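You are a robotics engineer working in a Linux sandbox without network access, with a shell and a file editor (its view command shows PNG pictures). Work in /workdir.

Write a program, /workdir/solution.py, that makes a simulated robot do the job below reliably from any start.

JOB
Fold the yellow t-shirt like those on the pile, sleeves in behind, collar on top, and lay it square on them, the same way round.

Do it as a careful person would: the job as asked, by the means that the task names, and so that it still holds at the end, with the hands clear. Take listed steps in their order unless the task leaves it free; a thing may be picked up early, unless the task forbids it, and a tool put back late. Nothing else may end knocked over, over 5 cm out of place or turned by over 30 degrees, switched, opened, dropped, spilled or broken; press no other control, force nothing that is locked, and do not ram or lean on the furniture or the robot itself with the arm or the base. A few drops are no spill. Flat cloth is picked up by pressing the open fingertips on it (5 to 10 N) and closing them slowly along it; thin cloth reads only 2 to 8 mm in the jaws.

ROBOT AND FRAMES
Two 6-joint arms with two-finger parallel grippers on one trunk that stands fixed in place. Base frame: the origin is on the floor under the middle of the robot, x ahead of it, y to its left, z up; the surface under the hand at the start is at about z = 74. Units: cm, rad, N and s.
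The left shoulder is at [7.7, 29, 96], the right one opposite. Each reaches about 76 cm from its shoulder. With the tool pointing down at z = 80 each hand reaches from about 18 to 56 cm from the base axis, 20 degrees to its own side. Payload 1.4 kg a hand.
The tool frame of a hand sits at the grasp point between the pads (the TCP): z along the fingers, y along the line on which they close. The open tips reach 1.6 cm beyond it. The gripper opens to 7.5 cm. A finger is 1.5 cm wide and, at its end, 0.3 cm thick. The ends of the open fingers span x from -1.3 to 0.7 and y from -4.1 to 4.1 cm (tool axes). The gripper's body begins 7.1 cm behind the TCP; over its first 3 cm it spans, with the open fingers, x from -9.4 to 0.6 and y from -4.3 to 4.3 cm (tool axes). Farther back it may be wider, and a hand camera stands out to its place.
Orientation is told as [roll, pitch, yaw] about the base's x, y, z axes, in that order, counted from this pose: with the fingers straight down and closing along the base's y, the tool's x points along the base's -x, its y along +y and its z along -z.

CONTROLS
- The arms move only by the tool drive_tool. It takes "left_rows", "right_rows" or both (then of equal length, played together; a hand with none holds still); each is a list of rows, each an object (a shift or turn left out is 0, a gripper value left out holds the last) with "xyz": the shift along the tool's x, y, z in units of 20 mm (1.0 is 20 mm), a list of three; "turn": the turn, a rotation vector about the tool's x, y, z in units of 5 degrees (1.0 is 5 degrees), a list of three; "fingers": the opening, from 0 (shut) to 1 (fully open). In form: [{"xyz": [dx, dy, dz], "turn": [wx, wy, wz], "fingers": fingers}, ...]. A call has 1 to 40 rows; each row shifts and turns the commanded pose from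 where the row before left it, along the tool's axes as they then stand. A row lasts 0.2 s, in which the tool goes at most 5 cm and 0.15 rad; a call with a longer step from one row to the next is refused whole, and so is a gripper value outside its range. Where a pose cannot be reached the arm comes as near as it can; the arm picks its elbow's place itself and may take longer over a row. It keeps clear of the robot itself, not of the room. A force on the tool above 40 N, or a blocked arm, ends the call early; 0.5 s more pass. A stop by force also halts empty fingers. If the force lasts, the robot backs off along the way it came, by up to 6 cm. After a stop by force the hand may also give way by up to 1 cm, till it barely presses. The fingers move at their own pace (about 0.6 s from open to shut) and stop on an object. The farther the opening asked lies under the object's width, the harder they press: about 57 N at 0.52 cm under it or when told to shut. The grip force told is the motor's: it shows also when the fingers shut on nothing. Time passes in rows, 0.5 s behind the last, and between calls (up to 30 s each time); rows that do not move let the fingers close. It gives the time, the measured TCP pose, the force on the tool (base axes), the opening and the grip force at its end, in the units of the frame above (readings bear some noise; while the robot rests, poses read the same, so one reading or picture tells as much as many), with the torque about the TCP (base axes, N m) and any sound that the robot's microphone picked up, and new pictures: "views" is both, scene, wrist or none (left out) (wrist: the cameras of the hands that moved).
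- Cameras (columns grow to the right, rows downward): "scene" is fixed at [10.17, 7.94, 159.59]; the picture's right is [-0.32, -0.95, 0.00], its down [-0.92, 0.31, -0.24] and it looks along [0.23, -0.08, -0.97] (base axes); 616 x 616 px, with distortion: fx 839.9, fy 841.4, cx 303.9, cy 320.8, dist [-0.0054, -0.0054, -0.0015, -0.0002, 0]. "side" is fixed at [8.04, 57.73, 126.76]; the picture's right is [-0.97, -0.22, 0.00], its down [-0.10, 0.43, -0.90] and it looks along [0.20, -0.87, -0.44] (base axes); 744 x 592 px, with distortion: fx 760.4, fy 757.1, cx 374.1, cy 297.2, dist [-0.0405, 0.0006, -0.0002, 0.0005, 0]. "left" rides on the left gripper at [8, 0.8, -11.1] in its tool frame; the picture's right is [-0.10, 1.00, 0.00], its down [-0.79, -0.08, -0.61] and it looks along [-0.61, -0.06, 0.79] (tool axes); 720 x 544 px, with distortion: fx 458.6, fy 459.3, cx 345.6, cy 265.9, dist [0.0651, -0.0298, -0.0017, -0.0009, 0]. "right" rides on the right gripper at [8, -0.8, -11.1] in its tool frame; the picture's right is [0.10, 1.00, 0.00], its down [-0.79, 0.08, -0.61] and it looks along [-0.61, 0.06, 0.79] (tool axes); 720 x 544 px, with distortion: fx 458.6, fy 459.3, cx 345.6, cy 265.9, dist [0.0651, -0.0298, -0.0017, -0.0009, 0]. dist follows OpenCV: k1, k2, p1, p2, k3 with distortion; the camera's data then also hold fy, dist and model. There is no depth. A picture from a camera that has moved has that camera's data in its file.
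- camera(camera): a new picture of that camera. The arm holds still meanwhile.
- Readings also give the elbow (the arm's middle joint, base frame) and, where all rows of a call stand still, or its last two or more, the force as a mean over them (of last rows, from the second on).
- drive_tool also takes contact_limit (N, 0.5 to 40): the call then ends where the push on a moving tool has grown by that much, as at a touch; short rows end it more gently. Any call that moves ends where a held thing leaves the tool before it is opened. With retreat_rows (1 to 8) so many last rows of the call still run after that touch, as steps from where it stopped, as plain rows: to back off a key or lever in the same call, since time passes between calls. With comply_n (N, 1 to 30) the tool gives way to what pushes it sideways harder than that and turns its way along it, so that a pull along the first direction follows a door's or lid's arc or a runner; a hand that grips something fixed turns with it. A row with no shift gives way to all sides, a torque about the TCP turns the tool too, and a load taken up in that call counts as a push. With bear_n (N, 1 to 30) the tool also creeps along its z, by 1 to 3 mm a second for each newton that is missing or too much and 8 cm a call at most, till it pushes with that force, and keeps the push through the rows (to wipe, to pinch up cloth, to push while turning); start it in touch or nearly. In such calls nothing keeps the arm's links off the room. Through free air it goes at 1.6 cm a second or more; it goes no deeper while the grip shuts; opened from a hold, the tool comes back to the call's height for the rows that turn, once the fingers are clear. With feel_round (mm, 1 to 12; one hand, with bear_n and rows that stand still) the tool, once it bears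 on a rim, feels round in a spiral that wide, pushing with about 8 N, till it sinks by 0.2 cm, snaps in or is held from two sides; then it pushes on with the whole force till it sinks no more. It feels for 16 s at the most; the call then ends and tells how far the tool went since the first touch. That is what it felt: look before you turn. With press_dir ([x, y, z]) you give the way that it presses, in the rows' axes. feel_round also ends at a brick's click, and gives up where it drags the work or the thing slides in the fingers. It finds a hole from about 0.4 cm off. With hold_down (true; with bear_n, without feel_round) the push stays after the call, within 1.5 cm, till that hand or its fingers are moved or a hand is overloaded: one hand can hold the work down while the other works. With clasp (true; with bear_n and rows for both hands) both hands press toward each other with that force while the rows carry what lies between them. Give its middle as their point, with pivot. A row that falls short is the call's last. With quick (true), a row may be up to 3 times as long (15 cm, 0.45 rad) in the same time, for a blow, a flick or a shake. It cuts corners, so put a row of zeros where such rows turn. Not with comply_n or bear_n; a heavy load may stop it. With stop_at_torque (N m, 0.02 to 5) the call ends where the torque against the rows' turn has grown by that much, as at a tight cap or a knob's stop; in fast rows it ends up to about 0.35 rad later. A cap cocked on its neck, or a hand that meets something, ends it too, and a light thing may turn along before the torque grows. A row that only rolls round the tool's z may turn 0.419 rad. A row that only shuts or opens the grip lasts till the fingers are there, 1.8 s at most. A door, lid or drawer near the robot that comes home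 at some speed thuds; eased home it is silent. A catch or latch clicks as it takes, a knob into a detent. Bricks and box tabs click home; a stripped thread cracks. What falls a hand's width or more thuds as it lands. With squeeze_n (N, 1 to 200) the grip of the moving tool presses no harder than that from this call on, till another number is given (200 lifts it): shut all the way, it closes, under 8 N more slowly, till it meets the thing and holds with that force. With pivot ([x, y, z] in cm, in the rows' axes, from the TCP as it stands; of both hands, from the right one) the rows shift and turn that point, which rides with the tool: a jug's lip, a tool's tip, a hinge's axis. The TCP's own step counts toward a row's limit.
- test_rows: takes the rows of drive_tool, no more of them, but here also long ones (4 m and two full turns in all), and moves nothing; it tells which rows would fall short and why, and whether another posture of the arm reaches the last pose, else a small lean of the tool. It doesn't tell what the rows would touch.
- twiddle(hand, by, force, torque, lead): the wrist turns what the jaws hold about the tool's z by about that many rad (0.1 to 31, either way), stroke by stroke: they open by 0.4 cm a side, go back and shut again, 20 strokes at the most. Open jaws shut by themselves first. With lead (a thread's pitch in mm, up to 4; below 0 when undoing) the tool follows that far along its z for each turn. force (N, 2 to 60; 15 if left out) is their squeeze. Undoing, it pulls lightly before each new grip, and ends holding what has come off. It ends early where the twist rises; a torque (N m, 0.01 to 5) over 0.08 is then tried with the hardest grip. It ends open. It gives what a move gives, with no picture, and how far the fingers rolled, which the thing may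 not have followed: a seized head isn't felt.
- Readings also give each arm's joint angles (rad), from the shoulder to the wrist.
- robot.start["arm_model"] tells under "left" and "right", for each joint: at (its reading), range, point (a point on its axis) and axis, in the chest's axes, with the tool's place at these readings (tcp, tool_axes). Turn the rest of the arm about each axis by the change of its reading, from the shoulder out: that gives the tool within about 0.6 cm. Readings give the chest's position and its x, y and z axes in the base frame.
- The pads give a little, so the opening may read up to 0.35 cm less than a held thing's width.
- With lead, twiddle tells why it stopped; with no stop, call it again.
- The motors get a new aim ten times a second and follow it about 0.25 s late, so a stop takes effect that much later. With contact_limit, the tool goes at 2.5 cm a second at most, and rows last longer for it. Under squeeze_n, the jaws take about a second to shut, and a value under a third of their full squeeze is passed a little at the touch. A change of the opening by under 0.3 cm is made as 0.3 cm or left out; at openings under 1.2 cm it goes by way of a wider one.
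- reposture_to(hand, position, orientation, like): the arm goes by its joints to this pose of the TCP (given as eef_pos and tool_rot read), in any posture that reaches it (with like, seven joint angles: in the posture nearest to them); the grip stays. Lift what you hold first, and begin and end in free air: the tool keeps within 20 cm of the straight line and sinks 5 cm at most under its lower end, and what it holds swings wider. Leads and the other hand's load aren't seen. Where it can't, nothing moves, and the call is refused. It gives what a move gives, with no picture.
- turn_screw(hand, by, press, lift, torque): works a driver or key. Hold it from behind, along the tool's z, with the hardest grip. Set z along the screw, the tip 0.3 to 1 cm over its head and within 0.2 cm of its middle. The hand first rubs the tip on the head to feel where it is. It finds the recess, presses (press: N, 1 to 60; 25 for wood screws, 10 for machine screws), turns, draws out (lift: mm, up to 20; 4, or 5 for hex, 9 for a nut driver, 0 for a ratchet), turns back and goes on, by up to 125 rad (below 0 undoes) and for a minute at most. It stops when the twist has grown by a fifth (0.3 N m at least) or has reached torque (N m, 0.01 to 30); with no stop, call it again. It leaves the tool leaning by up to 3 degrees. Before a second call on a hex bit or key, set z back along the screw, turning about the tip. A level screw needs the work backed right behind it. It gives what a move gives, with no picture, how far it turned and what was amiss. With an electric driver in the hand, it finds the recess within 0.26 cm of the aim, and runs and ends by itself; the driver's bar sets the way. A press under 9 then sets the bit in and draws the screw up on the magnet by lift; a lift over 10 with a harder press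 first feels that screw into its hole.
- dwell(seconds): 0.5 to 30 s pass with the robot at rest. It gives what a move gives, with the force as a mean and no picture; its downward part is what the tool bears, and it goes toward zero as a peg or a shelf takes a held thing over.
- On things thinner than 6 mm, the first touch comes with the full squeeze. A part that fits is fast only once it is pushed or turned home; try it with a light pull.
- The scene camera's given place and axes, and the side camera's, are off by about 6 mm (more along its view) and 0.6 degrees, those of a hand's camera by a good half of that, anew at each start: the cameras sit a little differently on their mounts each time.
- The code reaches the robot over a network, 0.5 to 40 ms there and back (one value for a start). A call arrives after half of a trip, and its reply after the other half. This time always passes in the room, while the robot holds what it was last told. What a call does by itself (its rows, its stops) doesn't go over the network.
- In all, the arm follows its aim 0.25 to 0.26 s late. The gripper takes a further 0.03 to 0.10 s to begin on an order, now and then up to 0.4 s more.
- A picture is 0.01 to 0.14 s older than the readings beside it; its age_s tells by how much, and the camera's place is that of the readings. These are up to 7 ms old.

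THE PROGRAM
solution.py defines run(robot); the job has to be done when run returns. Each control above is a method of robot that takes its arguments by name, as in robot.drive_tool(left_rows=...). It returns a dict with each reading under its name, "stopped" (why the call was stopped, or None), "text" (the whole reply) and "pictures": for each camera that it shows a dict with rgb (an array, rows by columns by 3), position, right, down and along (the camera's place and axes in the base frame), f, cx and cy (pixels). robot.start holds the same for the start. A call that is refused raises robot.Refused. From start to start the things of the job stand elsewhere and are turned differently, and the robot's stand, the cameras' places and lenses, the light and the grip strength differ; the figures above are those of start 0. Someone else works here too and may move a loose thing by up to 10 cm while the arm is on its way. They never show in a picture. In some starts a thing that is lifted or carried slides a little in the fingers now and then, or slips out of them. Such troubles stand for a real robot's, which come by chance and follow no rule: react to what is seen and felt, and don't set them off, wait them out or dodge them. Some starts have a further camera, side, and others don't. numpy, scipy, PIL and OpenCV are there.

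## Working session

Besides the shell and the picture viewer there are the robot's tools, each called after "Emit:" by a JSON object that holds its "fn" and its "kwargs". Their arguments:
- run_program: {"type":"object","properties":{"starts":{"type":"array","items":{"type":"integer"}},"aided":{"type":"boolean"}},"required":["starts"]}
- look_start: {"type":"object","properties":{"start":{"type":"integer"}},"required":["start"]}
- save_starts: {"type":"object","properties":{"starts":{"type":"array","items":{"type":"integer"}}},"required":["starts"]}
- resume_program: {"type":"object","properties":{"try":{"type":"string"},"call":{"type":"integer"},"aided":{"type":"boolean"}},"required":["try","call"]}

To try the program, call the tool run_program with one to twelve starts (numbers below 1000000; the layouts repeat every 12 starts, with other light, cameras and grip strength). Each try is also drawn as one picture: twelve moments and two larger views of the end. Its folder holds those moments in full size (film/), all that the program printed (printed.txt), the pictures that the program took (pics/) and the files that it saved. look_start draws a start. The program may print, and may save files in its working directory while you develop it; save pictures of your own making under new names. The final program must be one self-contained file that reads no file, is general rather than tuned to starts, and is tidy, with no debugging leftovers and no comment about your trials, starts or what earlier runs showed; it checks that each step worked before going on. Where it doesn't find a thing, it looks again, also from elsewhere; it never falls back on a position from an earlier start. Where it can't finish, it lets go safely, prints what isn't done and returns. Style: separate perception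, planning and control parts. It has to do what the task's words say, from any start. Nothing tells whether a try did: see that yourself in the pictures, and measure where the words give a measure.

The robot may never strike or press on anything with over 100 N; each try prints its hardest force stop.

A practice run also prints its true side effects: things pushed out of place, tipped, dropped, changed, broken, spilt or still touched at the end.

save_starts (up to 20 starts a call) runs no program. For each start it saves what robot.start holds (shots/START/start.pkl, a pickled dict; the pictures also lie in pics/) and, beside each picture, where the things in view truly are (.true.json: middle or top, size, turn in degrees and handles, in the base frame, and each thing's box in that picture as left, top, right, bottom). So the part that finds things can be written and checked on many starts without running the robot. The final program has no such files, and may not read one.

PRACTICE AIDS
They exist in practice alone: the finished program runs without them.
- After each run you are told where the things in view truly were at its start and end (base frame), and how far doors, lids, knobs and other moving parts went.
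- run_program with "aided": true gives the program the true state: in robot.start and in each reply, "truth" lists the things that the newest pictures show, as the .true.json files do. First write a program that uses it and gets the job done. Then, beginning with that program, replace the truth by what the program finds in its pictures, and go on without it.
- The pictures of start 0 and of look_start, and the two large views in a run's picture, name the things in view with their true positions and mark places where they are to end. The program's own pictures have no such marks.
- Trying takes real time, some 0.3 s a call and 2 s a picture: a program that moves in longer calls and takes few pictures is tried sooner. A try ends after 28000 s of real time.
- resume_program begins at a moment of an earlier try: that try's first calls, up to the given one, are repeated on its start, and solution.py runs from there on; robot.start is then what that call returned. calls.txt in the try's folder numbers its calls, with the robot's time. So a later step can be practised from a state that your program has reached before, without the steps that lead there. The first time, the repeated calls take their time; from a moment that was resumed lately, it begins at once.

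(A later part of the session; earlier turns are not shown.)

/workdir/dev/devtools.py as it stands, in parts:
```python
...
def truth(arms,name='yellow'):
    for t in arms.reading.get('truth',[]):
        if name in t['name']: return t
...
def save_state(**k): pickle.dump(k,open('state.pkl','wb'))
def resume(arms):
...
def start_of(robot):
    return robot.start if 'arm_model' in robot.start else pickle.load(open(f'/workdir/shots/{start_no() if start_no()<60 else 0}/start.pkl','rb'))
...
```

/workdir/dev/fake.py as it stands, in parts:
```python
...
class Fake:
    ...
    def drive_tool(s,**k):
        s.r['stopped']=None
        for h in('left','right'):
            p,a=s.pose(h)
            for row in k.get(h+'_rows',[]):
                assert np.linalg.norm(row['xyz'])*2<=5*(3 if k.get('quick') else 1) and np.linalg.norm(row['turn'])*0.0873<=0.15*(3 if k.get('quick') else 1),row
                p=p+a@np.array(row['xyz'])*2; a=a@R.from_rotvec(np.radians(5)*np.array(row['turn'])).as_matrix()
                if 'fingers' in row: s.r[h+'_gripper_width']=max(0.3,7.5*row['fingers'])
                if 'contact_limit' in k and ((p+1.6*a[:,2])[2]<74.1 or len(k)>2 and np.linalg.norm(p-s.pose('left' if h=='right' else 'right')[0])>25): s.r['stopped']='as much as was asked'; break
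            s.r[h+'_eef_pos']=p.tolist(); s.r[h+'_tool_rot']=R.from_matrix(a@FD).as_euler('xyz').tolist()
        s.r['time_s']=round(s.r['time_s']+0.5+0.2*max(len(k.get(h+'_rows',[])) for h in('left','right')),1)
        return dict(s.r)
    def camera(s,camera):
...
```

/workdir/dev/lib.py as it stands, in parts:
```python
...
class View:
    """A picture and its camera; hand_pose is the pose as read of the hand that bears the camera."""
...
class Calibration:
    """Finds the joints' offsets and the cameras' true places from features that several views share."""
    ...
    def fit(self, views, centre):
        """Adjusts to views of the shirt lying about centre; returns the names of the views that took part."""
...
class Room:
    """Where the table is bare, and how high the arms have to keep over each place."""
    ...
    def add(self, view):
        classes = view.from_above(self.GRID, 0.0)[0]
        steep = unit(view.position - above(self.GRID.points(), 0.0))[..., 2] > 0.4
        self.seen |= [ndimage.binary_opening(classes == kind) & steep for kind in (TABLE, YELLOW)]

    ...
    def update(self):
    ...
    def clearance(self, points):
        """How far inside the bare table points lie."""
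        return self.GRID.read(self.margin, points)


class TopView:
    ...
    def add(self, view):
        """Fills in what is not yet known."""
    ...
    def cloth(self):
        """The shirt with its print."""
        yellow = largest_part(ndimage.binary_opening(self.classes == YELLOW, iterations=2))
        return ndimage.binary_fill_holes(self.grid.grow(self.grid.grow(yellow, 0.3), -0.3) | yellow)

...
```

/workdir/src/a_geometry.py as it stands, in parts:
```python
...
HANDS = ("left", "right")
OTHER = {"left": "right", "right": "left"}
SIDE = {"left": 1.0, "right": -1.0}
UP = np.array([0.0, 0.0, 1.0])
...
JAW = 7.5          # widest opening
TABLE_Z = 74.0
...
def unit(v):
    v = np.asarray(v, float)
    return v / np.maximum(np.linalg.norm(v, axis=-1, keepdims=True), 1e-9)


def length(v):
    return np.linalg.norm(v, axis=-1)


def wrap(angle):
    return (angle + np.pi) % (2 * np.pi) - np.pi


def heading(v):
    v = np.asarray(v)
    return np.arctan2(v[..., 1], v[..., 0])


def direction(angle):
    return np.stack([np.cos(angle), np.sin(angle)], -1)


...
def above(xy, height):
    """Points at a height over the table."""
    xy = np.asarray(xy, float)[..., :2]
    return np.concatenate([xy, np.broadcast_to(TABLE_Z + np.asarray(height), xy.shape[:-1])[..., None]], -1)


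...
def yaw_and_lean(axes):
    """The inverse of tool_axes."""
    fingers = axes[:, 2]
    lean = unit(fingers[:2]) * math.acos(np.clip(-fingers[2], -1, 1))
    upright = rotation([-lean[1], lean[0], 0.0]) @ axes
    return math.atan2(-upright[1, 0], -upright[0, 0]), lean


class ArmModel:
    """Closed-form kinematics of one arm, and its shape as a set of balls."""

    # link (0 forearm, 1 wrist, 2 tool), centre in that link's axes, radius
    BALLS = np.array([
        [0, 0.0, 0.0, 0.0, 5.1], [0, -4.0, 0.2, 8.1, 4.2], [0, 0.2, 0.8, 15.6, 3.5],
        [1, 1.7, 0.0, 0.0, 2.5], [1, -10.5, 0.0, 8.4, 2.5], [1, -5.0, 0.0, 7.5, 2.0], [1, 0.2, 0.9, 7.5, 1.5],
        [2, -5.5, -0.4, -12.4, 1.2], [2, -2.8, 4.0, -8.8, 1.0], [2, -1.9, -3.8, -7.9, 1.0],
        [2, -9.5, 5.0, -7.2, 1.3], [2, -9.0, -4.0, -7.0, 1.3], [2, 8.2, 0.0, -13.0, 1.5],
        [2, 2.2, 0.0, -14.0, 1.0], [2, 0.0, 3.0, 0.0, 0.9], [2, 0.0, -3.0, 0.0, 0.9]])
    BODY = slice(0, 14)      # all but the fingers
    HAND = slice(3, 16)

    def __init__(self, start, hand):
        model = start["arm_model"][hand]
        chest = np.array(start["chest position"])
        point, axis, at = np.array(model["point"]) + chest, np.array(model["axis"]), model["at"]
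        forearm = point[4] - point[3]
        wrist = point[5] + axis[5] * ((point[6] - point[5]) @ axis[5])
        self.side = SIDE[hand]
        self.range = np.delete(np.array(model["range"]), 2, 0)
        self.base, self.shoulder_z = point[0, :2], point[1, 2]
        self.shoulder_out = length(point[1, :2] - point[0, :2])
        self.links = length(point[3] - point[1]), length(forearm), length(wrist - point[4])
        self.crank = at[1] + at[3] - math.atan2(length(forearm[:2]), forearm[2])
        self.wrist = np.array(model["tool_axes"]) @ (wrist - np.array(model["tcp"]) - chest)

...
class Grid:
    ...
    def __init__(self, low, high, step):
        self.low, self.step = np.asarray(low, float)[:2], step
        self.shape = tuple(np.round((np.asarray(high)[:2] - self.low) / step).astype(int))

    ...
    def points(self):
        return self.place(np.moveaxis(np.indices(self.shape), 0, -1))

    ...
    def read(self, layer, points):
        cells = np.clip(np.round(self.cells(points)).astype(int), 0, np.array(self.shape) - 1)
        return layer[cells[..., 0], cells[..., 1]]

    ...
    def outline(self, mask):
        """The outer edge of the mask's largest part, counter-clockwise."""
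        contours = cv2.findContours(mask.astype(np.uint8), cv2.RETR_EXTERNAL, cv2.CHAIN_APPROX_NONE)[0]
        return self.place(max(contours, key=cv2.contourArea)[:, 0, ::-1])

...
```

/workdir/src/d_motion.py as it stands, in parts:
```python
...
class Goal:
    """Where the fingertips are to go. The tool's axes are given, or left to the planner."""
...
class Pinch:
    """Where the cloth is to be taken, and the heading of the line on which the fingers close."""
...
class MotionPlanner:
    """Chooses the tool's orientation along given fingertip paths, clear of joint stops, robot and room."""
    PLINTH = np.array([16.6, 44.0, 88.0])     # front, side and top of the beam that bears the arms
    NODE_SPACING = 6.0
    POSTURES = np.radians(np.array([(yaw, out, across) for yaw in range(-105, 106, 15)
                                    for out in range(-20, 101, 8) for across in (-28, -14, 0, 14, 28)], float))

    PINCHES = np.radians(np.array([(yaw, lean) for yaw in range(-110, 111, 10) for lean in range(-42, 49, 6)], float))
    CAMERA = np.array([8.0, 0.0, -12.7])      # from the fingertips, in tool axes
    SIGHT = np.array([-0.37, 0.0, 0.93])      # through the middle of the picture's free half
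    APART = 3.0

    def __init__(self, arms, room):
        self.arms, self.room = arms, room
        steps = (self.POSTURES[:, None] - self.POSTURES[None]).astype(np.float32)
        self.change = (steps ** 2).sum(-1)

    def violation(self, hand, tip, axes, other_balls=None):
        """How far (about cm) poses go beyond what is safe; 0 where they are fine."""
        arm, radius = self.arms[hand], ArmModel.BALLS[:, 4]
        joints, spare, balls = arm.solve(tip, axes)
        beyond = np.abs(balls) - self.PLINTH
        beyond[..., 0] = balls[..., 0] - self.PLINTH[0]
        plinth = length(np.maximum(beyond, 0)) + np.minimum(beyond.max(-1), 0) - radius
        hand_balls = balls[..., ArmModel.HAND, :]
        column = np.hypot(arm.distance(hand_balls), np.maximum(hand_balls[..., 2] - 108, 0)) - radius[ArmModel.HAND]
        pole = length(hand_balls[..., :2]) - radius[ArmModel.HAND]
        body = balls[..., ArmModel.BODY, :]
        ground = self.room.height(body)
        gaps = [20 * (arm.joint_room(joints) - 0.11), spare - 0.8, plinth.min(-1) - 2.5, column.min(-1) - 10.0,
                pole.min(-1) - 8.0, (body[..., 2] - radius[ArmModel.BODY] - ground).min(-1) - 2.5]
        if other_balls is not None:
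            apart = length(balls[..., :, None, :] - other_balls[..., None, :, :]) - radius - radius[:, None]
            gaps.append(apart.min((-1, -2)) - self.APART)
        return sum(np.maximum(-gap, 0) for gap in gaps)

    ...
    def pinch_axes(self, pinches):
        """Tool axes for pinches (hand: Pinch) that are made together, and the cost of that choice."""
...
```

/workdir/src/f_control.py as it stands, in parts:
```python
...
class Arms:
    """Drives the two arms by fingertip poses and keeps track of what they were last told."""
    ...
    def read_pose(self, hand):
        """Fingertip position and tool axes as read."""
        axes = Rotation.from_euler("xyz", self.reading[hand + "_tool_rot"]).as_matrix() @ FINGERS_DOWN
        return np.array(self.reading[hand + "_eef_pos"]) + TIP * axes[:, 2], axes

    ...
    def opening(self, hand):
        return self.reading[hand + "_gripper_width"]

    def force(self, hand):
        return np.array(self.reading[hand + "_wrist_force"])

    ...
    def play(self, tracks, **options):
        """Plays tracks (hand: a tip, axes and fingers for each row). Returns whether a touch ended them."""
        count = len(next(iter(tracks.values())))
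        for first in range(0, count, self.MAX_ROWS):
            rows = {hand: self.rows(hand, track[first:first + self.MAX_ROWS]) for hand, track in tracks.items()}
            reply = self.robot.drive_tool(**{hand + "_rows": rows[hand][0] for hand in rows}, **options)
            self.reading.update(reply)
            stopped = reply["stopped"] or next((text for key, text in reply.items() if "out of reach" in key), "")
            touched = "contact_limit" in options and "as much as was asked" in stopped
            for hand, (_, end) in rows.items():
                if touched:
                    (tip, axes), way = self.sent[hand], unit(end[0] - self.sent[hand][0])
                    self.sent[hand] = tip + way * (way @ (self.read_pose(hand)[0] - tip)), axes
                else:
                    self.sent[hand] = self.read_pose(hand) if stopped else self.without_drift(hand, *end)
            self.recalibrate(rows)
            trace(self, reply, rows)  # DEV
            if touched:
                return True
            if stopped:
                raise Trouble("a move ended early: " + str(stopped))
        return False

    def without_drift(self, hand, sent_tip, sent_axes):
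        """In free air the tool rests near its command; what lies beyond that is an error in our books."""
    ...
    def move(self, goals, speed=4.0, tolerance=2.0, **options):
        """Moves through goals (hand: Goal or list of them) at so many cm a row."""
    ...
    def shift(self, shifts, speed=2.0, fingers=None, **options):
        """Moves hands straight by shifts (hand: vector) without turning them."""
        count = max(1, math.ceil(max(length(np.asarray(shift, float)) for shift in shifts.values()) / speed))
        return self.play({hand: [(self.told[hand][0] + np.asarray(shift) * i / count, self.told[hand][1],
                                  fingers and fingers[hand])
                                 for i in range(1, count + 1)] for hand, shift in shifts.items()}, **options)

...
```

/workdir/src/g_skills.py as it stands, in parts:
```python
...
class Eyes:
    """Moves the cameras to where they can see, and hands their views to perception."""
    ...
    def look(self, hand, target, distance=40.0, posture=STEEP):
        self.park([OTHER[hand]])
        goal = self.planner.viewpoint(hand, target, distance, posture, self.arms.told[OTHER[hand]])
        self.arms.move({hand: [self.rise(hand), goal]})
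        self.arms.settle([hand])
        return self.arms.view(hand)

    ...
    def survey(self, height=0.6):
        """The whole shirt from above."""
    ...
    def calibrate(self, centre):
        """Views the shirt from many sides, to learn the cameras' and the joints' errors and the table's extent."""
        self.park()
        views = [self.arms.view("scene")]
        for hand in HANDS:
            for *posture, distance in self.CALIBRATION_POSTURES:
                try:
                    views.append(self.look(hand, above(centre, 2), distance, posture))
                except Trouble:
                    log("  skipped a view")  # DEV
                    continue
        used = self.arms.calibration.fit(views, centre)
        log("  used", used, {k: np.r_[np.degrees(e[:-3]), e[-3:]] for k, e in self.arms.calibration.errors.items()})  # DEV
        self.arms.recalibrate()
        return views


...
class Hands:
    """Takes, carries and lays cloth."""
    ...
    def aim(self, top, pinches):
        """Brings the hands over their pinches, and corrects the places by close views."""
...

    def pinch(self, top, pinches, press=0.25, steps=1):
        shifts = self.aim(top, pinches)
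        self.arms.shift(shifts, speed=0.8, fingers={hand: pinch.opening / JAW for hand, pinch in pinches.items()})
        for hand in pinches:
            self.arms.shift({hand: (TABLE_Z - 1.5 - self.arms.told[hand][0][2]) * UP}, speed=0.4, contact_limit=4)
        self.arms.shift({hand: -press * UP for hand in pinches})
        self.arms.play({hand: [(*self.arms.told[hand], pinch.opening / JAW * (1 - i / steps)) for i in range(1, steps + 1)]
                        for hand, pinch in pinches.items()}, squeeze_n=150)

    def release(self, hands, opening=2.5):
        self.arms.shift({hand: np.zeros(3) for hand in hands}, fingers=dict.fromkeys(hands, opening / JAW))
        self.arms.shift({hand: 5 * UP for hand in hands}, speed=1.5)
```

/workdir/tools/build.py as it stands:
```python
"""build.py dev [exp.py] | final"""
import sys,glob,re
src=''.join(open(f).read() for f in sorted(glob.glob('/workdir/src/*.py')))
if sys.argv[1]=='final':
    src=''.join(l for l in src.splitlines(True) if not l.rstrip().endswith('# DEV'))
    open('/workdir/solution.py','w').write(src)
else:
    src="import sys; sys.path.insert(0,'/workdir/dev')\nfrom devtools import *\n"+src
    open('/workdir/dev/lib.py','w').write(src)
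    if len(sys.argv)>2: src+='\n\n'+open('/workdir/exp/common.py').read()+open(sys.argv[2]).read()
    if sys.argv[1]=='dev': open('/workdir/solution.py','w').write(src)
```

View /workdir/v/a.jpg

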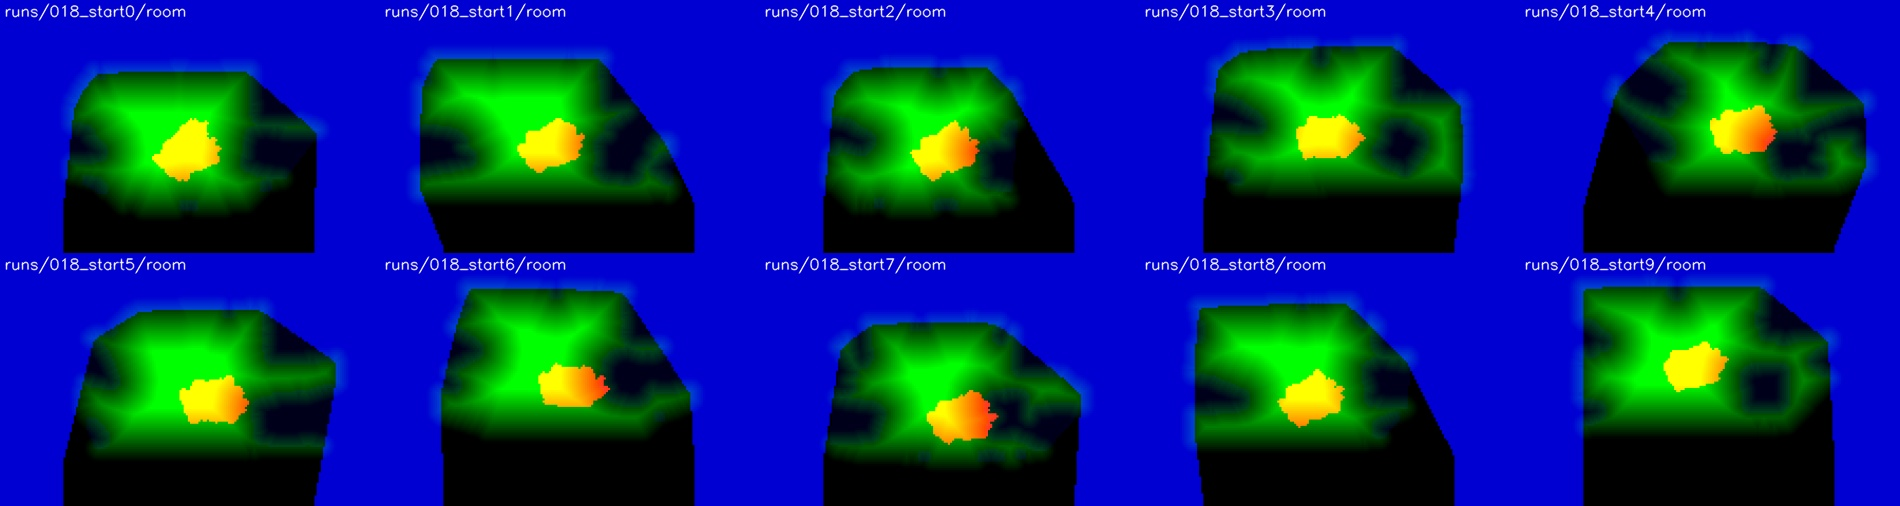

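```bash
cd /workdir; python3 - <<'E'
p='/workdir/src/a_geometry.py'; s=open(p).read()
a=s.index("    BALLS = np.array(["); b=s.index("    def __init__(self, start, hand):")
s=s[:a]+'''    BALLS = np.array([
        [0, 0.0, 0.0, 0.0, 5.1], [0, -4.0, 0.2, 8.1, 4.2], [0, 0.2, 0.8, 15.6, 3.5],
        [1, 1.7, 0.0, 0.0, 2.5], [1, -10.5, 0.0, 8.4, 2.5], [1, -5.0, 0.0, 7.5, 2.0], [1, 0.2, 0.9, 7.5, 1.5],
        [2, -3.5, 0.0, -11.5, 3.5], [2, -1.5, 3.0, -8.6, 2.0], [2, -1.5, -3.0, -8.6, 2.0],
        [2, -8.5, 4.0, -7.8, 2.0], [2, -8.5, -3.5, -7.8, 2.0], [2, 8.2, 0.0, -13.0, 1.7], [2, 3.0, 0.0, -14.0, 1.5],
        [2, -3.0, 3.5, -3.8, 1.8], [2, -3.0, -3.5, -3.8, 1.8], [2, 0.0, 3.0, 0.0, 1.2], [2, 0.0, -3.0, 0.0, 1.2]])
    BODY = slice(0, 14)      # all but the fingers
    HAND = slice(3, None)

'''+s[b:]
open(p,'w').write(s)
p='/workdir/src/d_motion.py'; s=open(p).read()
s=s.replace("(body[..., 2] - radius[ArmModel.BODY] - ground).min(-1) - 2.5]","(body[..., 2] - radius[ArmModel.BODY] - ground).min(-1) - 2.0]").replace("APART = 3.0","APART = 3.5")
open(p,'w').write(s)
p='/workdir/src/f_control.py'; s=open(p).read()
s=s.replace("self.sent[hand] = self.read_pose(hand) if stopped else self.without_drift(hand, *end)","self.sent[hand] = self.read_pose(hand) if stopped else self.without_drift(hand, *end)\n                    if \"bear_n\" in options:\n                        self.sent[hand][0][2] = self.read_pose(hand)[0][2]")
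open(p,'w').write(s)
p='/workdir/src/g_skills.py'; s=open(p).read()
a=s.index("    def pinch(self"); b=s.index("    def release(")
s=s[:a]+'''    def pinch(self, top, pinches, press=6.0, steps=5):
        shifts = self.aim(top, pinches)
        self.arms.shift(shifts, speed=0.8, fingers={hand: pinch.opening / JAW for hand, pinch in pinches.items()})
        for hand, pinch in pinches.items():
            tip, axes = self.arms.told[hand]
            wait = [None] * math.ceil(4 + (tip[2] - TABLE_Z) / 0.32)
            shut = [pinch.opening / JAW * (1 - i / steps) for i in range(1, steps + 1)]
            self.arms.play({hand: [(tip, axes, fingers) for fingers in wait + shut]},
                           bear_n=press, press_dir=(axes.T @ -UP).tolist())

'''+s[b:]
s=s.replace('''        used = self.arms.calibration.fit(views, centre)''','''        used = self.arms.calibration.fit(views, centre)''')
open(p,'w').write(s)
E
cat > exp/common.py <<'E'
def setup(robot):
    S=start_of(robot); models={h:ArmModel(S,h) for h in HANDS}; room=Room(); pl=MotionPlanner(models,room); cal=Calibration(models)
    A=Arms(robot,pl,cal); E=Eyes(A,room); Hd=Hands(A,E)
    st=resume(A)
    if st:
        room.seen=st['seen']; room.update(); return A,E,Hd,room
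    for k,p in S['pictures'].items(): room.add(View(k,p))
    room.update()
    c=np.array(truth(A)['centre'][:2]); views=E.calibrate(c)
    for h in HANDS[::-1]: views.append(E.look(h,above([42,38*SIDE[h]],0),45,(0.5*SIDE[h],0,0)))
    room.seen[:]=False
    for v in views: room.add(v)
    room.update(); save_state(errors=cal.errors,seen=room.seen)
    cv2.imwrite('room.png',cv2.resize(np.dstack([(room.heights-74)*3,room.margin*10+50,room.seen[1]*255]).clip(0,255).astype(np.uint8)[::-1,::-1],None,fx=3,fy=3,interpolation=0))
    return A,E,Hd,room
def near_x(room,y):
    xs=np.arange(24,50.); return xs[np.argmax(room.clearance(np.c_[xs,xs*0+y])>3)]
def stretch(A,maxgap=50,limit=7):
    for k in range(4):
        a,b=A.told['left'][0],A.told['right'][0]; u=unit(a-b); d=(maxgap-length(a-b))/2
        if d<0.3: break
        t=A.shift({'left':u*d,'right':-u*d},speed=0.5,contact_limit=limit)
        T=(A.force('right')-A.force('left'))@u/2; log('  tension',round(T,1))
        if not t or T>6: break
    A.shift({'left':-u*0.5,'right':u*0.5}); g=length(A.told['left'][0]-A.told['right'][0]); log('  GAP',round(g,1)); return g
def side(A):
    try: A.robot.camera(camera='side')
    except Exception: pass
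def run(robot):
    import traceback
    try: main(robot)
    except Exception: log(traceback.format_exc()[-900:]); print('EXC')
def tip_pinch(top,d,inset=1.5,opening=4.0,origin=None):
    o=top.grid.outline(top.cloth()); d=unit(d); p=o[(o@d).argmax()]
    P=top.grid.points()[top.cloth()]; n=unit(p-P[length(P-p)<3.5].mean(0))
    return Pinch(p-inset*n,heading(n),opening,0.5)
def two_lay(A,Hd,top,pin,centre,xn,height,far=None,maxgap=50):
    Hd.pinch(top,pin)
    yaw={h:yaw_and_lean(A.told[h][1])[0] for h in HANDS}; u=A.told['left'][0]-A.told['right'][0]; g=length(u); tw=wrap(np.pi/2-heading(u))
    def at(x,z,g): return {h:Goal(above([x,centre+SIDE[h]*g/2],z),yaw=yaw[h]+tw) for h in HANDS}
    def go(*w,**k): A.move({h:[q[h] for q in w] for h in HANDS},**k)
    far=far or xn+height-6
    go({h:Goal(A.told[h][0]+4*UP,yaw=yaw[h]) for h in HANDS},at(far-4,height,g-2))
    if min(A.opening(h) for h in HANDS)<0.05: log('  MISSED')
    g=stretch(A,maxgap); side(A)
    go(at(far,height-1,g),at(xn+3,4,g),at(xn,1.2,g)); Hd.release(HANDS)
E
cat > exp/e2.py <<'E'
def main(robot):
    A,E,Hd,room=setup(robot); yc=13.; xn=near_x(room,yc); log('near',xn)
    top=E.survey(2.0); P=top.grid.points(); cl=top.cloth(); c=P[cl].mean(0); o=top.grid.outline(cl)
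    pin=tip_pinch(top,o[length(o-c).argmax()]-c); pin.height=2.0
    near=np.array([xn+3,-3.]); D=direction(0.9)
    for k in range(4):
        h=min(HANDS,key=lambda h:A.planner.pinch_axes({h:pin})[1]-0.3*SIDE[h])
        Hd.pinch(top,{h:pin}); far=near+D*(44 if h=='left' else 34)
        A.move({h:[Goal(A.told[h][0]+12*UP),Goal(above(far,46)),Goal(above(near+3*D,4)),Goal(above(near,1.5))]}); Hd.release([h])
        top=E.survey(); pin=tip_pinch(top,D); back=tip_pinch(top,-D); L=length(pin.place-back.place); log('  LENGTH',round(L,1))
        if L>39 and k>0: break
    two_lay(A,Hd,top,{'left':pin,'right':back},yc+2,xn+1,36,far=xn+32)
    top=E.survey(); apex=tip_pinch(top,[1,0]); ends={h:tip_pinch(top,[-0.3,SIDE[h]]) for h in HANDS}
    h=min(HANDS,key=lambda h:length(ends[h].place-apex.place)); log('  hem at',h)
    two_lay(A,Hd,top,{h:ends[h],OTHER[h]:apex},yc,xn,44,maxgap=40)
    top=E.survey()
    two_lay(A,Hd,top,{h:tip_pinch(top,[1,0.8*SIDE[h]]) for h in HANDS},yc,xn,44,maxgap=40)
    E.survey()
E
python3 - <<'E'
p='/workdir/dev/fake.py'; s=open(p).read()
s=s.replace("            s.r[h+'_eef_pos']=p.tolist()","            if 'bear_n' in k and h+'_rows' in k: p[2]=74.2-1.6*a[2,2]\n            s.r[h+'_eef_pos']=p.tolist()")
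open(p,'w').write(s)
E
python3 tools/build.py dev exp/e2.py; OMP_NUM_THREADS=1 python3 dev/fake.py 1 2>&1 | cut -c1-200 | grep -v ^t= | tail -32
```

```text
  close right [0.3 0. ] 0.81
  tension 0.4
  tension 0.4
  tension 0.4
  tension 0.4
  GAP 26.6
  T [[33.2, 3.2, 75.7], [33.1, 6.4, 74.1], [38.9, 5.5, 74.1], [31.7, 18.0, 74.1]] [41.5, 10.4, 74.4] 0.23 80.1
  SURVEY 6 area 282 calls 75
  hem at right
  pinch {'right': (array([39.4,  0.8]), -27.0, array([-21.3,  11. ])), 'left': (array([47.8,  7.7]), 82.0, array([ -2.5, -17.8]))} 1.02
  violation 0.41
  close right [0.1 0.1] 0.83
  close left [-0.1  0.3] 0.82
  tension 0.4
  tension 0.4
  tension 0.4
  tension 0.4
  GAP 26.0
  T [[33.2, 3.2, 75.7], [33.1, 6.4, 74.1], [38.9, 5.5, 74.1], [31.7, 18.0, 74.1]] [41.5, 10.4, 74.4] 0.23 80.1
  SURVEY 7 area 282 calls 90
  pinch {'left': (array([44.9, 11.9]), -65.0, array([ 20.4, -43.5])), 'right': (array([46.3,  5. ]), 91.0, array([-0.8, 48. ]))} 2.39
  close left [ 0.3 -1.2] 0.54
  close right [-0.3  1.5] 0.52
  violation 0.0
  tension 0.4
  tension 0.4
  tension 0.4
  tension 0.4
  GAP 25.8
  T [[33.2, 3.2, 75.7], [33.1, 6.4, 74.1], [38.9, 5.5, 74.1], [31.7, 18.0, 74.1]] [41.5, 10.4, 74.4] 0.23 80.1
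  SURVEY 8 area 282 calls 105
done 23.258294582366943
```

Emit:
{"fn": "run_program", "kwargs": {"starts": [0,1,2,3,4,5,6,7,8,9], "aided": true}}

```text
start 0: the program ran to its end; ended at 163 s after 90 calls; force stops 0; side effects: none; picture: runs/019_start0/film.png
truly, at the start (base frame, cm): yellow t-shirt middle [37.7, 0.4, 76.2], its own corners (two of the hem, then the upper outer ends) [[34.4, -6.0, 75.7], [33.4, -3.0, 74.1], [39.1, -2.1, 74.1], [28.6, 7.7, 74.1]], the middle of its top edge [40.2, 3.3, 74.4], 23% lying open; folded red t-shirt middle [37.9, -35.3, 79.1], turned -109.0 degrees; folded white t-shirt middle [37.4, -36.0, 77.0], turned -108.0 degrees; folded blue t-shirt middle [38.0, -35.6, 75.0], turned -110.0 degrees
truly, at the end (base frame, cm): yellow t-shirt middle [33.1, 15.6, 74.6], its own corners (two of the hem, then the upper outer ends) [[51.6, 28.8, 74.2], [49.4, 0.7, 74.7], [25.1, -6.0, 74.3], [26.7, 36.9, 75.6]], the middle of its top edge [33.4, 15.8, 74.6], 71% lying open; folded red t-shirt middle [37.9, -35.3, 79.1], turned -109.0 degrees; folded white t-shirt middle [37.4, -36.0, 77.0], turned -108.0 degrees; folded blue t-shirt middle [38.0, -35.6, 75.0], turned -110.0 degrees; twine spool middle [35.8, -79.5, 77.7], turned -90.0 degrees; clothes basket middle [63.8, -46.5, 78.2], turned -90.0 degrees
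EXC

start 1: the program ran to its end; ended at 267 s after 143 calls; force stops 0; side effects: none; picture: runs/019_start1/film.png
truly, at the start (base frame, cm): yellow t-shirt middle [38.3, 8.4, 76.2], its own corners (two of the hem, then the upper outer ends) [[33.2, 3.2, 75.7], [33.1, 6.4, 74.1], [38.9, 5.5, 74.1], [31.7, 18.0, 74.1]], the middle of its top edge [41.5, 10.4, 74.4], 23% lying open; folded red t-shirt middle [33.9, -22.0, 79.1], turned -93.0 degrees; folded white t-shirt middle [33.8, -22.7, 77.0], turned -92.0 degrees; folded blue t-shirt middle [34.3, -22.1, 75.0], turned -95.0 degrees
truly, at the end (base frame, cm): yellow t-shirt middle [34.1, 11.0, 74.6], its own corners (two of the hem, then the upper outer ends) [[44.0, 31.4, 74.2], [23.1, 28.3, 74.9], [26.4, 1.6, 74.8], [52.4, 7.5, 74.2]], the middle of its top edge [35.1, -5.9, 74.2], 80% lying open; folded red t-shirt middle [33.9, -22.0, 79.1], turned -93.0 degrees; folded white t-shirt middle [33.8, -22.7, 77.0], turned -92.0 degrees; twine spool middle [40.8, -64.5, 77.7], turned -90.0 degrees; folded blue t-shirt middle [34.3, -22.1, 75.0], turned -95.0 degrees; spool carrier middle [50.3, -64.5, 75.0], turned -90.0 degrees

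start 2: the program ran to its end; ended at 243 s after 120 calls; force stops 0; side effects: none; picture: runs/019_start2/film.png
truly, at the start (base frame, cm): yellow t-shirt middle [36.7, 1.5, 76.2], its own corners (two of the hem, then the upper outer ends) [[32.2, -4.2, 75.7], [31.8, -1.0, 74.1], [37.6, -1.3, 74.1], [29.4, 10.5, 74.1]], the middle of its top edge [39.8, 3.7, 74.4], 23% lying open; folded red t-shirt middle [31.5, -24.2, 79.1], turned -86.0 degrees; folded white t-shirt middle [31.4, -24.6, 77.0], turned -85.0 degrees; folded blue t-shirt middle [32.0, -24.2, 75.0], turned -88.0 degrees
truly, at the end (base frame, cm): yellow t-shirt middle [36.0, 10.4, 74.4], its own corners (two of the hem, then the upper outer ends) [[46.9, 31.2, 74.2], [21.9, 27.5, 75.2], [25.0, -1.1, 75.1], [57.7, 5.0, 74.4]], the middle of its top edge [37.3, -6.6, 74.2], 90% lying open; folded red t-shirt middle [31.5, -24.2, 79.1], turned -86.0 degrees; folded white t-shirt middle [31.4, -24.6, 77.0], turned -85.0 degrees; folded blue t-shirt middle [32.0, -24.2, 75.0], turned -88.0 degrees; clothes basket middle [63.8, -46.5, 78.2], turned -90.0 degrees

start 3: the program ran to its end; ended at 337 s after 173 calls; force stops 0; side effects: none; picture: runs/019_start3/film.png
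truly, at the start (base frame, cm): yellow t-shirt middle [43.5, 0.5, 76.2], its own corners (two of the hem, then the upper outer ends) [[36.8, -2.3, 75.7], [38.0, 0.7, 74.1], [43.0, -2.4, 74.1], [41.3, 11.9, 74.1]], the middle of its top edge [47.3, 1.0, 74.4], 23% lying open; folded red t-shirt middle [40.1, -31.5, 79.1], turned -122.0 degrees; folded white t-shirt middle [39.2, -32.0, 77.0], turned -120.0 degrees; folded blue t-shirt middle [39.9, -31.6, 75.0], turned -123.0 degrees
truly, at the end (base frame, cm): yellow t-shirt middle [35.3, 17.2, 75.1], its own corners (two of the hem, then the upper outer ends) [[55.5, 17.2, 74.2], [47.1, 3.6, 74.2], [23.1, 5.0, 75.1], [42.8, 25.4, 76.1]], the middle of its top edge [23.4, 23.6, 77.2], 56% lying open; folded red t-shirt middle [40.1, -31.5, 79.1], turned -122.0 degrees; folded white t-shirt middle [39.2, -32.0, 77.0], turned -120.0 degrees; folded blue t-shirt middle [39.9, -31.6, 75.0], turned -123.0 degrees

start 4: the program ran to its end; ended at 331 s after 183 calls; force stops 0; side effects: none; picture: runs/019_start4/film.png
truly, at the start (base frame, cm): yellow t-shirt middle [45.9, -14.9, 76.2], its own corners (two of the hem, then the upper outer ends) [[39.6, -18.5, 75.7], [40.5, -15.4, 74.1], [45.8, -17.8, 74.1], [42.4, -3.8, 74.1]], the middle of its top edge [49.6, -14.0, 74.4], 23% lying open; folded red t-shirt middle [36.3, -36.4, 79.1], turned -85.0 degrees; folded white t-shirt middle [36.2, -36.8, 77.0], turned -84.0 degrees; folded blue t-shirt middle [36.8, -36.3, 75.0], turned -87.0 degrees
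truly, at the end (base frame, cm): yellow t-shirt middle [33.6, 11.7, 74.5], its own corners (two of the hem, then the upper outer ends) [[41.7, -9.1, 74.2], [21.1, -4.8, 74.6], [27.0, 26.0, 75.6], [54.8, 17.6, 74.1]], the middle of its top edge [35.7, 29.0, 74.2], 84% lying open; folded red t-shirt middle [36.3, -36.4, 79.1], turned -85.0 degrees; folded white t-shirt middle [36.2, -36.8, 77.0], turned -84.0 degrees; folded blue t-shirt middle [36.8, -36.3, 75.0], turned -87.0 degrees

start 5: the program ran to its end; ended at 268 s after 135 calls; force stops 0; side effects: none; picture: runs/019_start5/film.png
truly, at the start (base frame, cm): yellow t-shirt middle [38.1, -11.4, 76.2], its own corners (two of the hem, then the upper outer ends) [[31.6, -14.7, 75.7], [32.6, -11.6, 74.1], [37.8, -14.3, 74.1], [35.1, -0.2, 74.1]], the middle of its top edge [41.9, -10.6, 74.4], 24% lying open; folded red t-shirt middle [29.7, -39.1, 79.1], turned -88.0 degrees; folded white t-shirt middle [29.7, -39.6, 77.0], turned -87.0 degrees; folded blue t-shirt middle [30.2, -39.1, 75.0], turned -90.0 degrees
truly, at the end (base frame, cm): yellow t-shirt middle [35.5, 9.9, 74.5], its own corners (two of the hem, then the upper outer ends) [[47.9, 30.0, 74.9], [23.5, 27.9, 76.3], [20.6, -2.9, 76.2], [56.8, 5.6, 74.8]], the middle of its top edge [36.9, -6.9, 74.2], 91% lying open; folded red t-shirt middle [29.7, -39.1, 79.1], turned -88.0 degrees; folded white t-shirt middle [29.7, -39.6, 77.0], turned -87.0 degrees; folded blue t-shirt middle [30.2, -39.1, 75.0], turned -90.0 degrees

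start 6: the program ran to its end; ended at 72 s after 47 calls; force stops 0; side effects: given tee is still touched; picture: runs/019_start6/film.png
truly, at the start (base frame, cm): yellow t-shirt middle [45.7, -0.8, 76.2], its own corners (two of the hem, then the upper outer ends) [[38.6, -2.6, 75.7], [40.2, 0.2, 74.1], [44.8, -3.5, 74.1], [45.1, 10.9, 74.1]], the middle of its top edge [49.5, -0.8, 74.4], 23% lying open; folded red t-shirt middle [50.0, -23.7, 79.1], turned -111.0 degrees; folded white t-shirt middle [49.4, -24.3, 77.0], turned -110.0 degrees; folded blue t-shirt middle [50.0, -24.0, 75.0], turned -113.0 degrees
truly, at the end (base frame, cm): yellow t-shirt middle [45.6, -0.4, 76.1], its own corners (two of the hem, then the upper outer ends) [[38.4, -2.4, 75.8], [40.2, 0.2, 74.1], [44.8, -3.5, 74.1], [45.0, 10.9, 74.1]], the middle of its top edge [49.5, -0.6, 74.4], 23% lying open; folded red t-shirt middle [50.0, -23.7, 79.1], turned -111.0 degrees; folded blue t-shirt middle [50.0, -24.0, 75.0], turned -113.0 degrees; folded white t-shirt middle [49.4, -24.3, 77.0], turned -110.0 degrees
EXC

start 7: the program ran to its end; ended at 255 s after 131 calls; force stops 0; side effects: none; picture: runs/019_start7/film.png
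truly, at the start (base frame, cm): yellow t-shirt middle [30.5, -6.0, 76.2], its own corners (two of the hem, then the upper outer ends) [[24.7, -10.3, 75.7], [25.1, -7.1, 74.1], [30.7, -8.8, 74.1], [25.7, 4.6, 74.1]], the middle of its top edge [34.1, -4.5, 74.4], 23% lying open; folded red t-shirt middle [32.5, -25.4, 79.1], turned -91.0 degrees; folded white t-shirt middle [32.5, -26.1, 77.0], turned -90.0 degrees; folded blue t-shirt middle [33.0, -25.5, 75.0], turned -93.0 degrees
truly, at the end (base frame, cm): yellow t-shirt middle [35.3, 10.3, 74.5], its own corners (two of the hem, then the upper outer ends) [[46.9, 30.2, 74.2], [25.6, 29.1, 74.7], [28.6, -1.0, 75.0], [55.5, 4.1, 74.4]], the middle of its top edge [34.3, -6.9, 74.2], 84% lying open; folded red t-shirt middle [32.5, -25.4, 79.1], turned -91.0 degrees; folded white t-shirt middle [32.5, -26.1, 77.0], turned -90.0 degrees; folded blue t-shirt middle [33.0, -25.5, 75.0], turned -93.0 degrees; clothes basket middle [63.8, -46.5, 78.2], turned -90.0 degrees

start 8: the program ran to its end; ended at 275 s after 138 calls; force stops 0; side effects: none; picture: runs/019_start8/film.png
truly, at the start (base frame, cm): yellow t-shirt middle [40.1, 8.4, 76.2], its own corners (two of the hem, then the upper outer ends) [[35.5, 2.8, 75.7], [35.2, 5.9, 74.1], [41.0, 5.6, 74.1], [32.8, 17.4, 74.1]], the middle of its top edge [43.2, 10.6, 74.4], 23% lying open; folded red t-shirt middle [47.6, -25.7, 79.1], turned -97.0 degrees; folded white t-shirt middle [47.4, -26.4, 77.0], turned -96.0 degrees; folded blue t-shirt middle [47.9, -25.8, 75.0], turned -99.0 degrees
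truly, at the end (base frame, cm): yellow t-shirt middle [38.0, 12.2, 74.5], its own corners (two of the hem, then the upper outer ends) [[46.2, -9.7, 74.4], [21.9, -2.2, 74.9], [25.3, 29.0, 75.9], [58.7, 12.9, 74.8]], the middle of its top edge [43.4, 28.3, 74.2], 88% lying open; folded red t-shirt middle [47.6, -25.7, 79.1], turned -97.0 degrees; folded white t-shirt middle [47.4, -26.4, 77.0], turned -96.0 degrees; folded blue t-shirt middle [47.9, -25.8, 75.0], turned -99.0 degrees; twine spool middle [45.8, -69.5, 77.7], turned -90.0 degrees

start 9: the program ran to its end; ended at 177 s after 99 calls; force stops 0; side effects: none; picture: runs/019_start9/film.png
truly, at the start (base frame, cm): yellow t-shirt middle [52.8, 6.5, 76.2], its own corners (two of the hem, then the upper outer ends) [[46.9, 2.3, 75.7], [47.4, 5.4, 74.1], [53.0, 3.6, 74.1], [48.2, 17.1, 74.1]], the middle of its top edge [56.4, 7.8, 74.4], 23% lying open; folded red t-shirt middle [43.4, -25.6, 79.1], turned -90.0 degrees; folded white t-shirt middle [43.4, -26.3, 77.0], turned -89.0 degrees; folded blue t-shirt middle [43.9, -25.7, 75.0], turned -91.0 degrees
truly, at the end (base frame, cm): yellow t-shirt middle [37.4, 14.0, 74.8], its own corners (two of the hem, then the upper outer ends) [[55.8, 26.1, 74.3], [53.2, -1.4, 75.2], [27.3, -5.5, 75.2], [31.0, 35.4, 74.8]], the middle of its top edge [27.8, 15.4, 74.2], 72% lying open; folded red t-shirt middle [43.4, -25.6, 79.1], turned -90.0 degrees; folded white t-shirt middle [43.4, -26.3, 77.0], turned -89.0 degrees; folded blue t-shirt middle [43.9, -25.7, 75.0], turned -91.0 degrees
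EXC
```

```bash
cd /workdir; K=1: W=250 S=58 python3 tools/tops.py 019 0 1 2 3 4 5 7 8 9; for s in 0 6 9; do tail -4 runs/019_start$s/log.txt | cut -c1-200; done; for s in 0 1 2 3 4 5 7 8 9; do echo $s $(grep -h -E "GAP|LENGTH|MISSED|tension|hem at" runs/019_start$s/log.txt | paste -sd' ' | sed 's/tension/T/g'); done
```

```text
  File "solution.py", line 767, in move
    raise Trouble("no safe way for the arms")
<run_path>.Trouble: no safe way for the arms

  File "solution.py", line 749, in play
    raise Trouble("a move ended early: " + str(stopped))
<run_path>.Trouble: a move ended early: stopped in row 23 (left hand): the held thing left the tool; the commanded pose is now the measured one

  File "solution.py", line 767, in move
    raise Trouble("no safe way for the arms")
<run_path>.Trouble: no safe way for the arms

0 LENGTH 33.3 LENGTH 40.0 T 1.1 T 1.7 T 1.8 T 1.6 GAP 43.9 hem at left
1 LENGTH 34.0 LENGTH 40.7 T 0.9 T 1.2 T 1.4 T 1.0 GAP 44.2 hem at left T 1.4 T 1.0 T 1.0 T 0.6 GAP 28.8 T 2.3 T 1.4 T 1.4 T 1.4 GAP 28.7
2 LENGTH 36.7 LENGTH 39.5 T 1.1 T 1.5 T 0.9 T 1.4 GAP 41.7 hem at left T 0.6 T 0.4 T 0.4 T 1.1 GAP 27.7 T 1.3 T 1.2 T 1.2 T 0.9 GAP 28.4
3 LENGTH 31.5 LENGTH 37.0 LENGTH 36.7 LENGTH 40.2 T 2.5 T 0.8 T 0.9 T 2.4 GAP 44.4 hem at left T 1.3 T 0.8 T 1.3 T 1.3 GAP 33.5 T 0.6 T 0.3 T 1.0 T 1.9 GAP 17.6
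4 LENGTH 33.9 LENGTH 37.9 LENGTH 42.3 T 0.9 T 1.6 T 2.0 T 1.2 GAP 44.2 hem at right T 2.2 T 1.2 T 1.6 T 1.6 GAP 28.8 T -0.6 T 0.1 T 0.2 T 0.0 GAP 31.0
5 LENGTH 32.7 LENGTH 39.7 T 2.1 T 5.6 GAP 48.9 hem at left T 2.2 T 1.5 T 1.9 T 2.1 GAP 28.6 T -0.4 T 0.2 T 0.2 T -0.5 GAP 29.5
7 LENGTH 33.4 LENGTH 39.7 T 0.7 T 1.7 T 0.8 T 1.5 GAP 43.1 hem at left T 0.1 T 0.5 T -0.1 T 1.2 GAP 31.0 T 2.2 T 1.5 T 1.8 T 1.7 GAP 30.3
8 LENGTH 33.1 LENGTH 38.5 LENGTH 42.4 T 3.6 GAP 48.7 hem at right T 0.5 T -0.1 T 0.4 T 0.2 GAP 29.5 T 0.2 T 1.0 T 1.2 T 1.0 GAP 31.4
9 LENGTH 34.9 LENGTH 40.3 T 1.3 T 1.5 T 1.4 T 1.0 GAP 41.3 hem at left
```

View /workdir/v/a.jpg

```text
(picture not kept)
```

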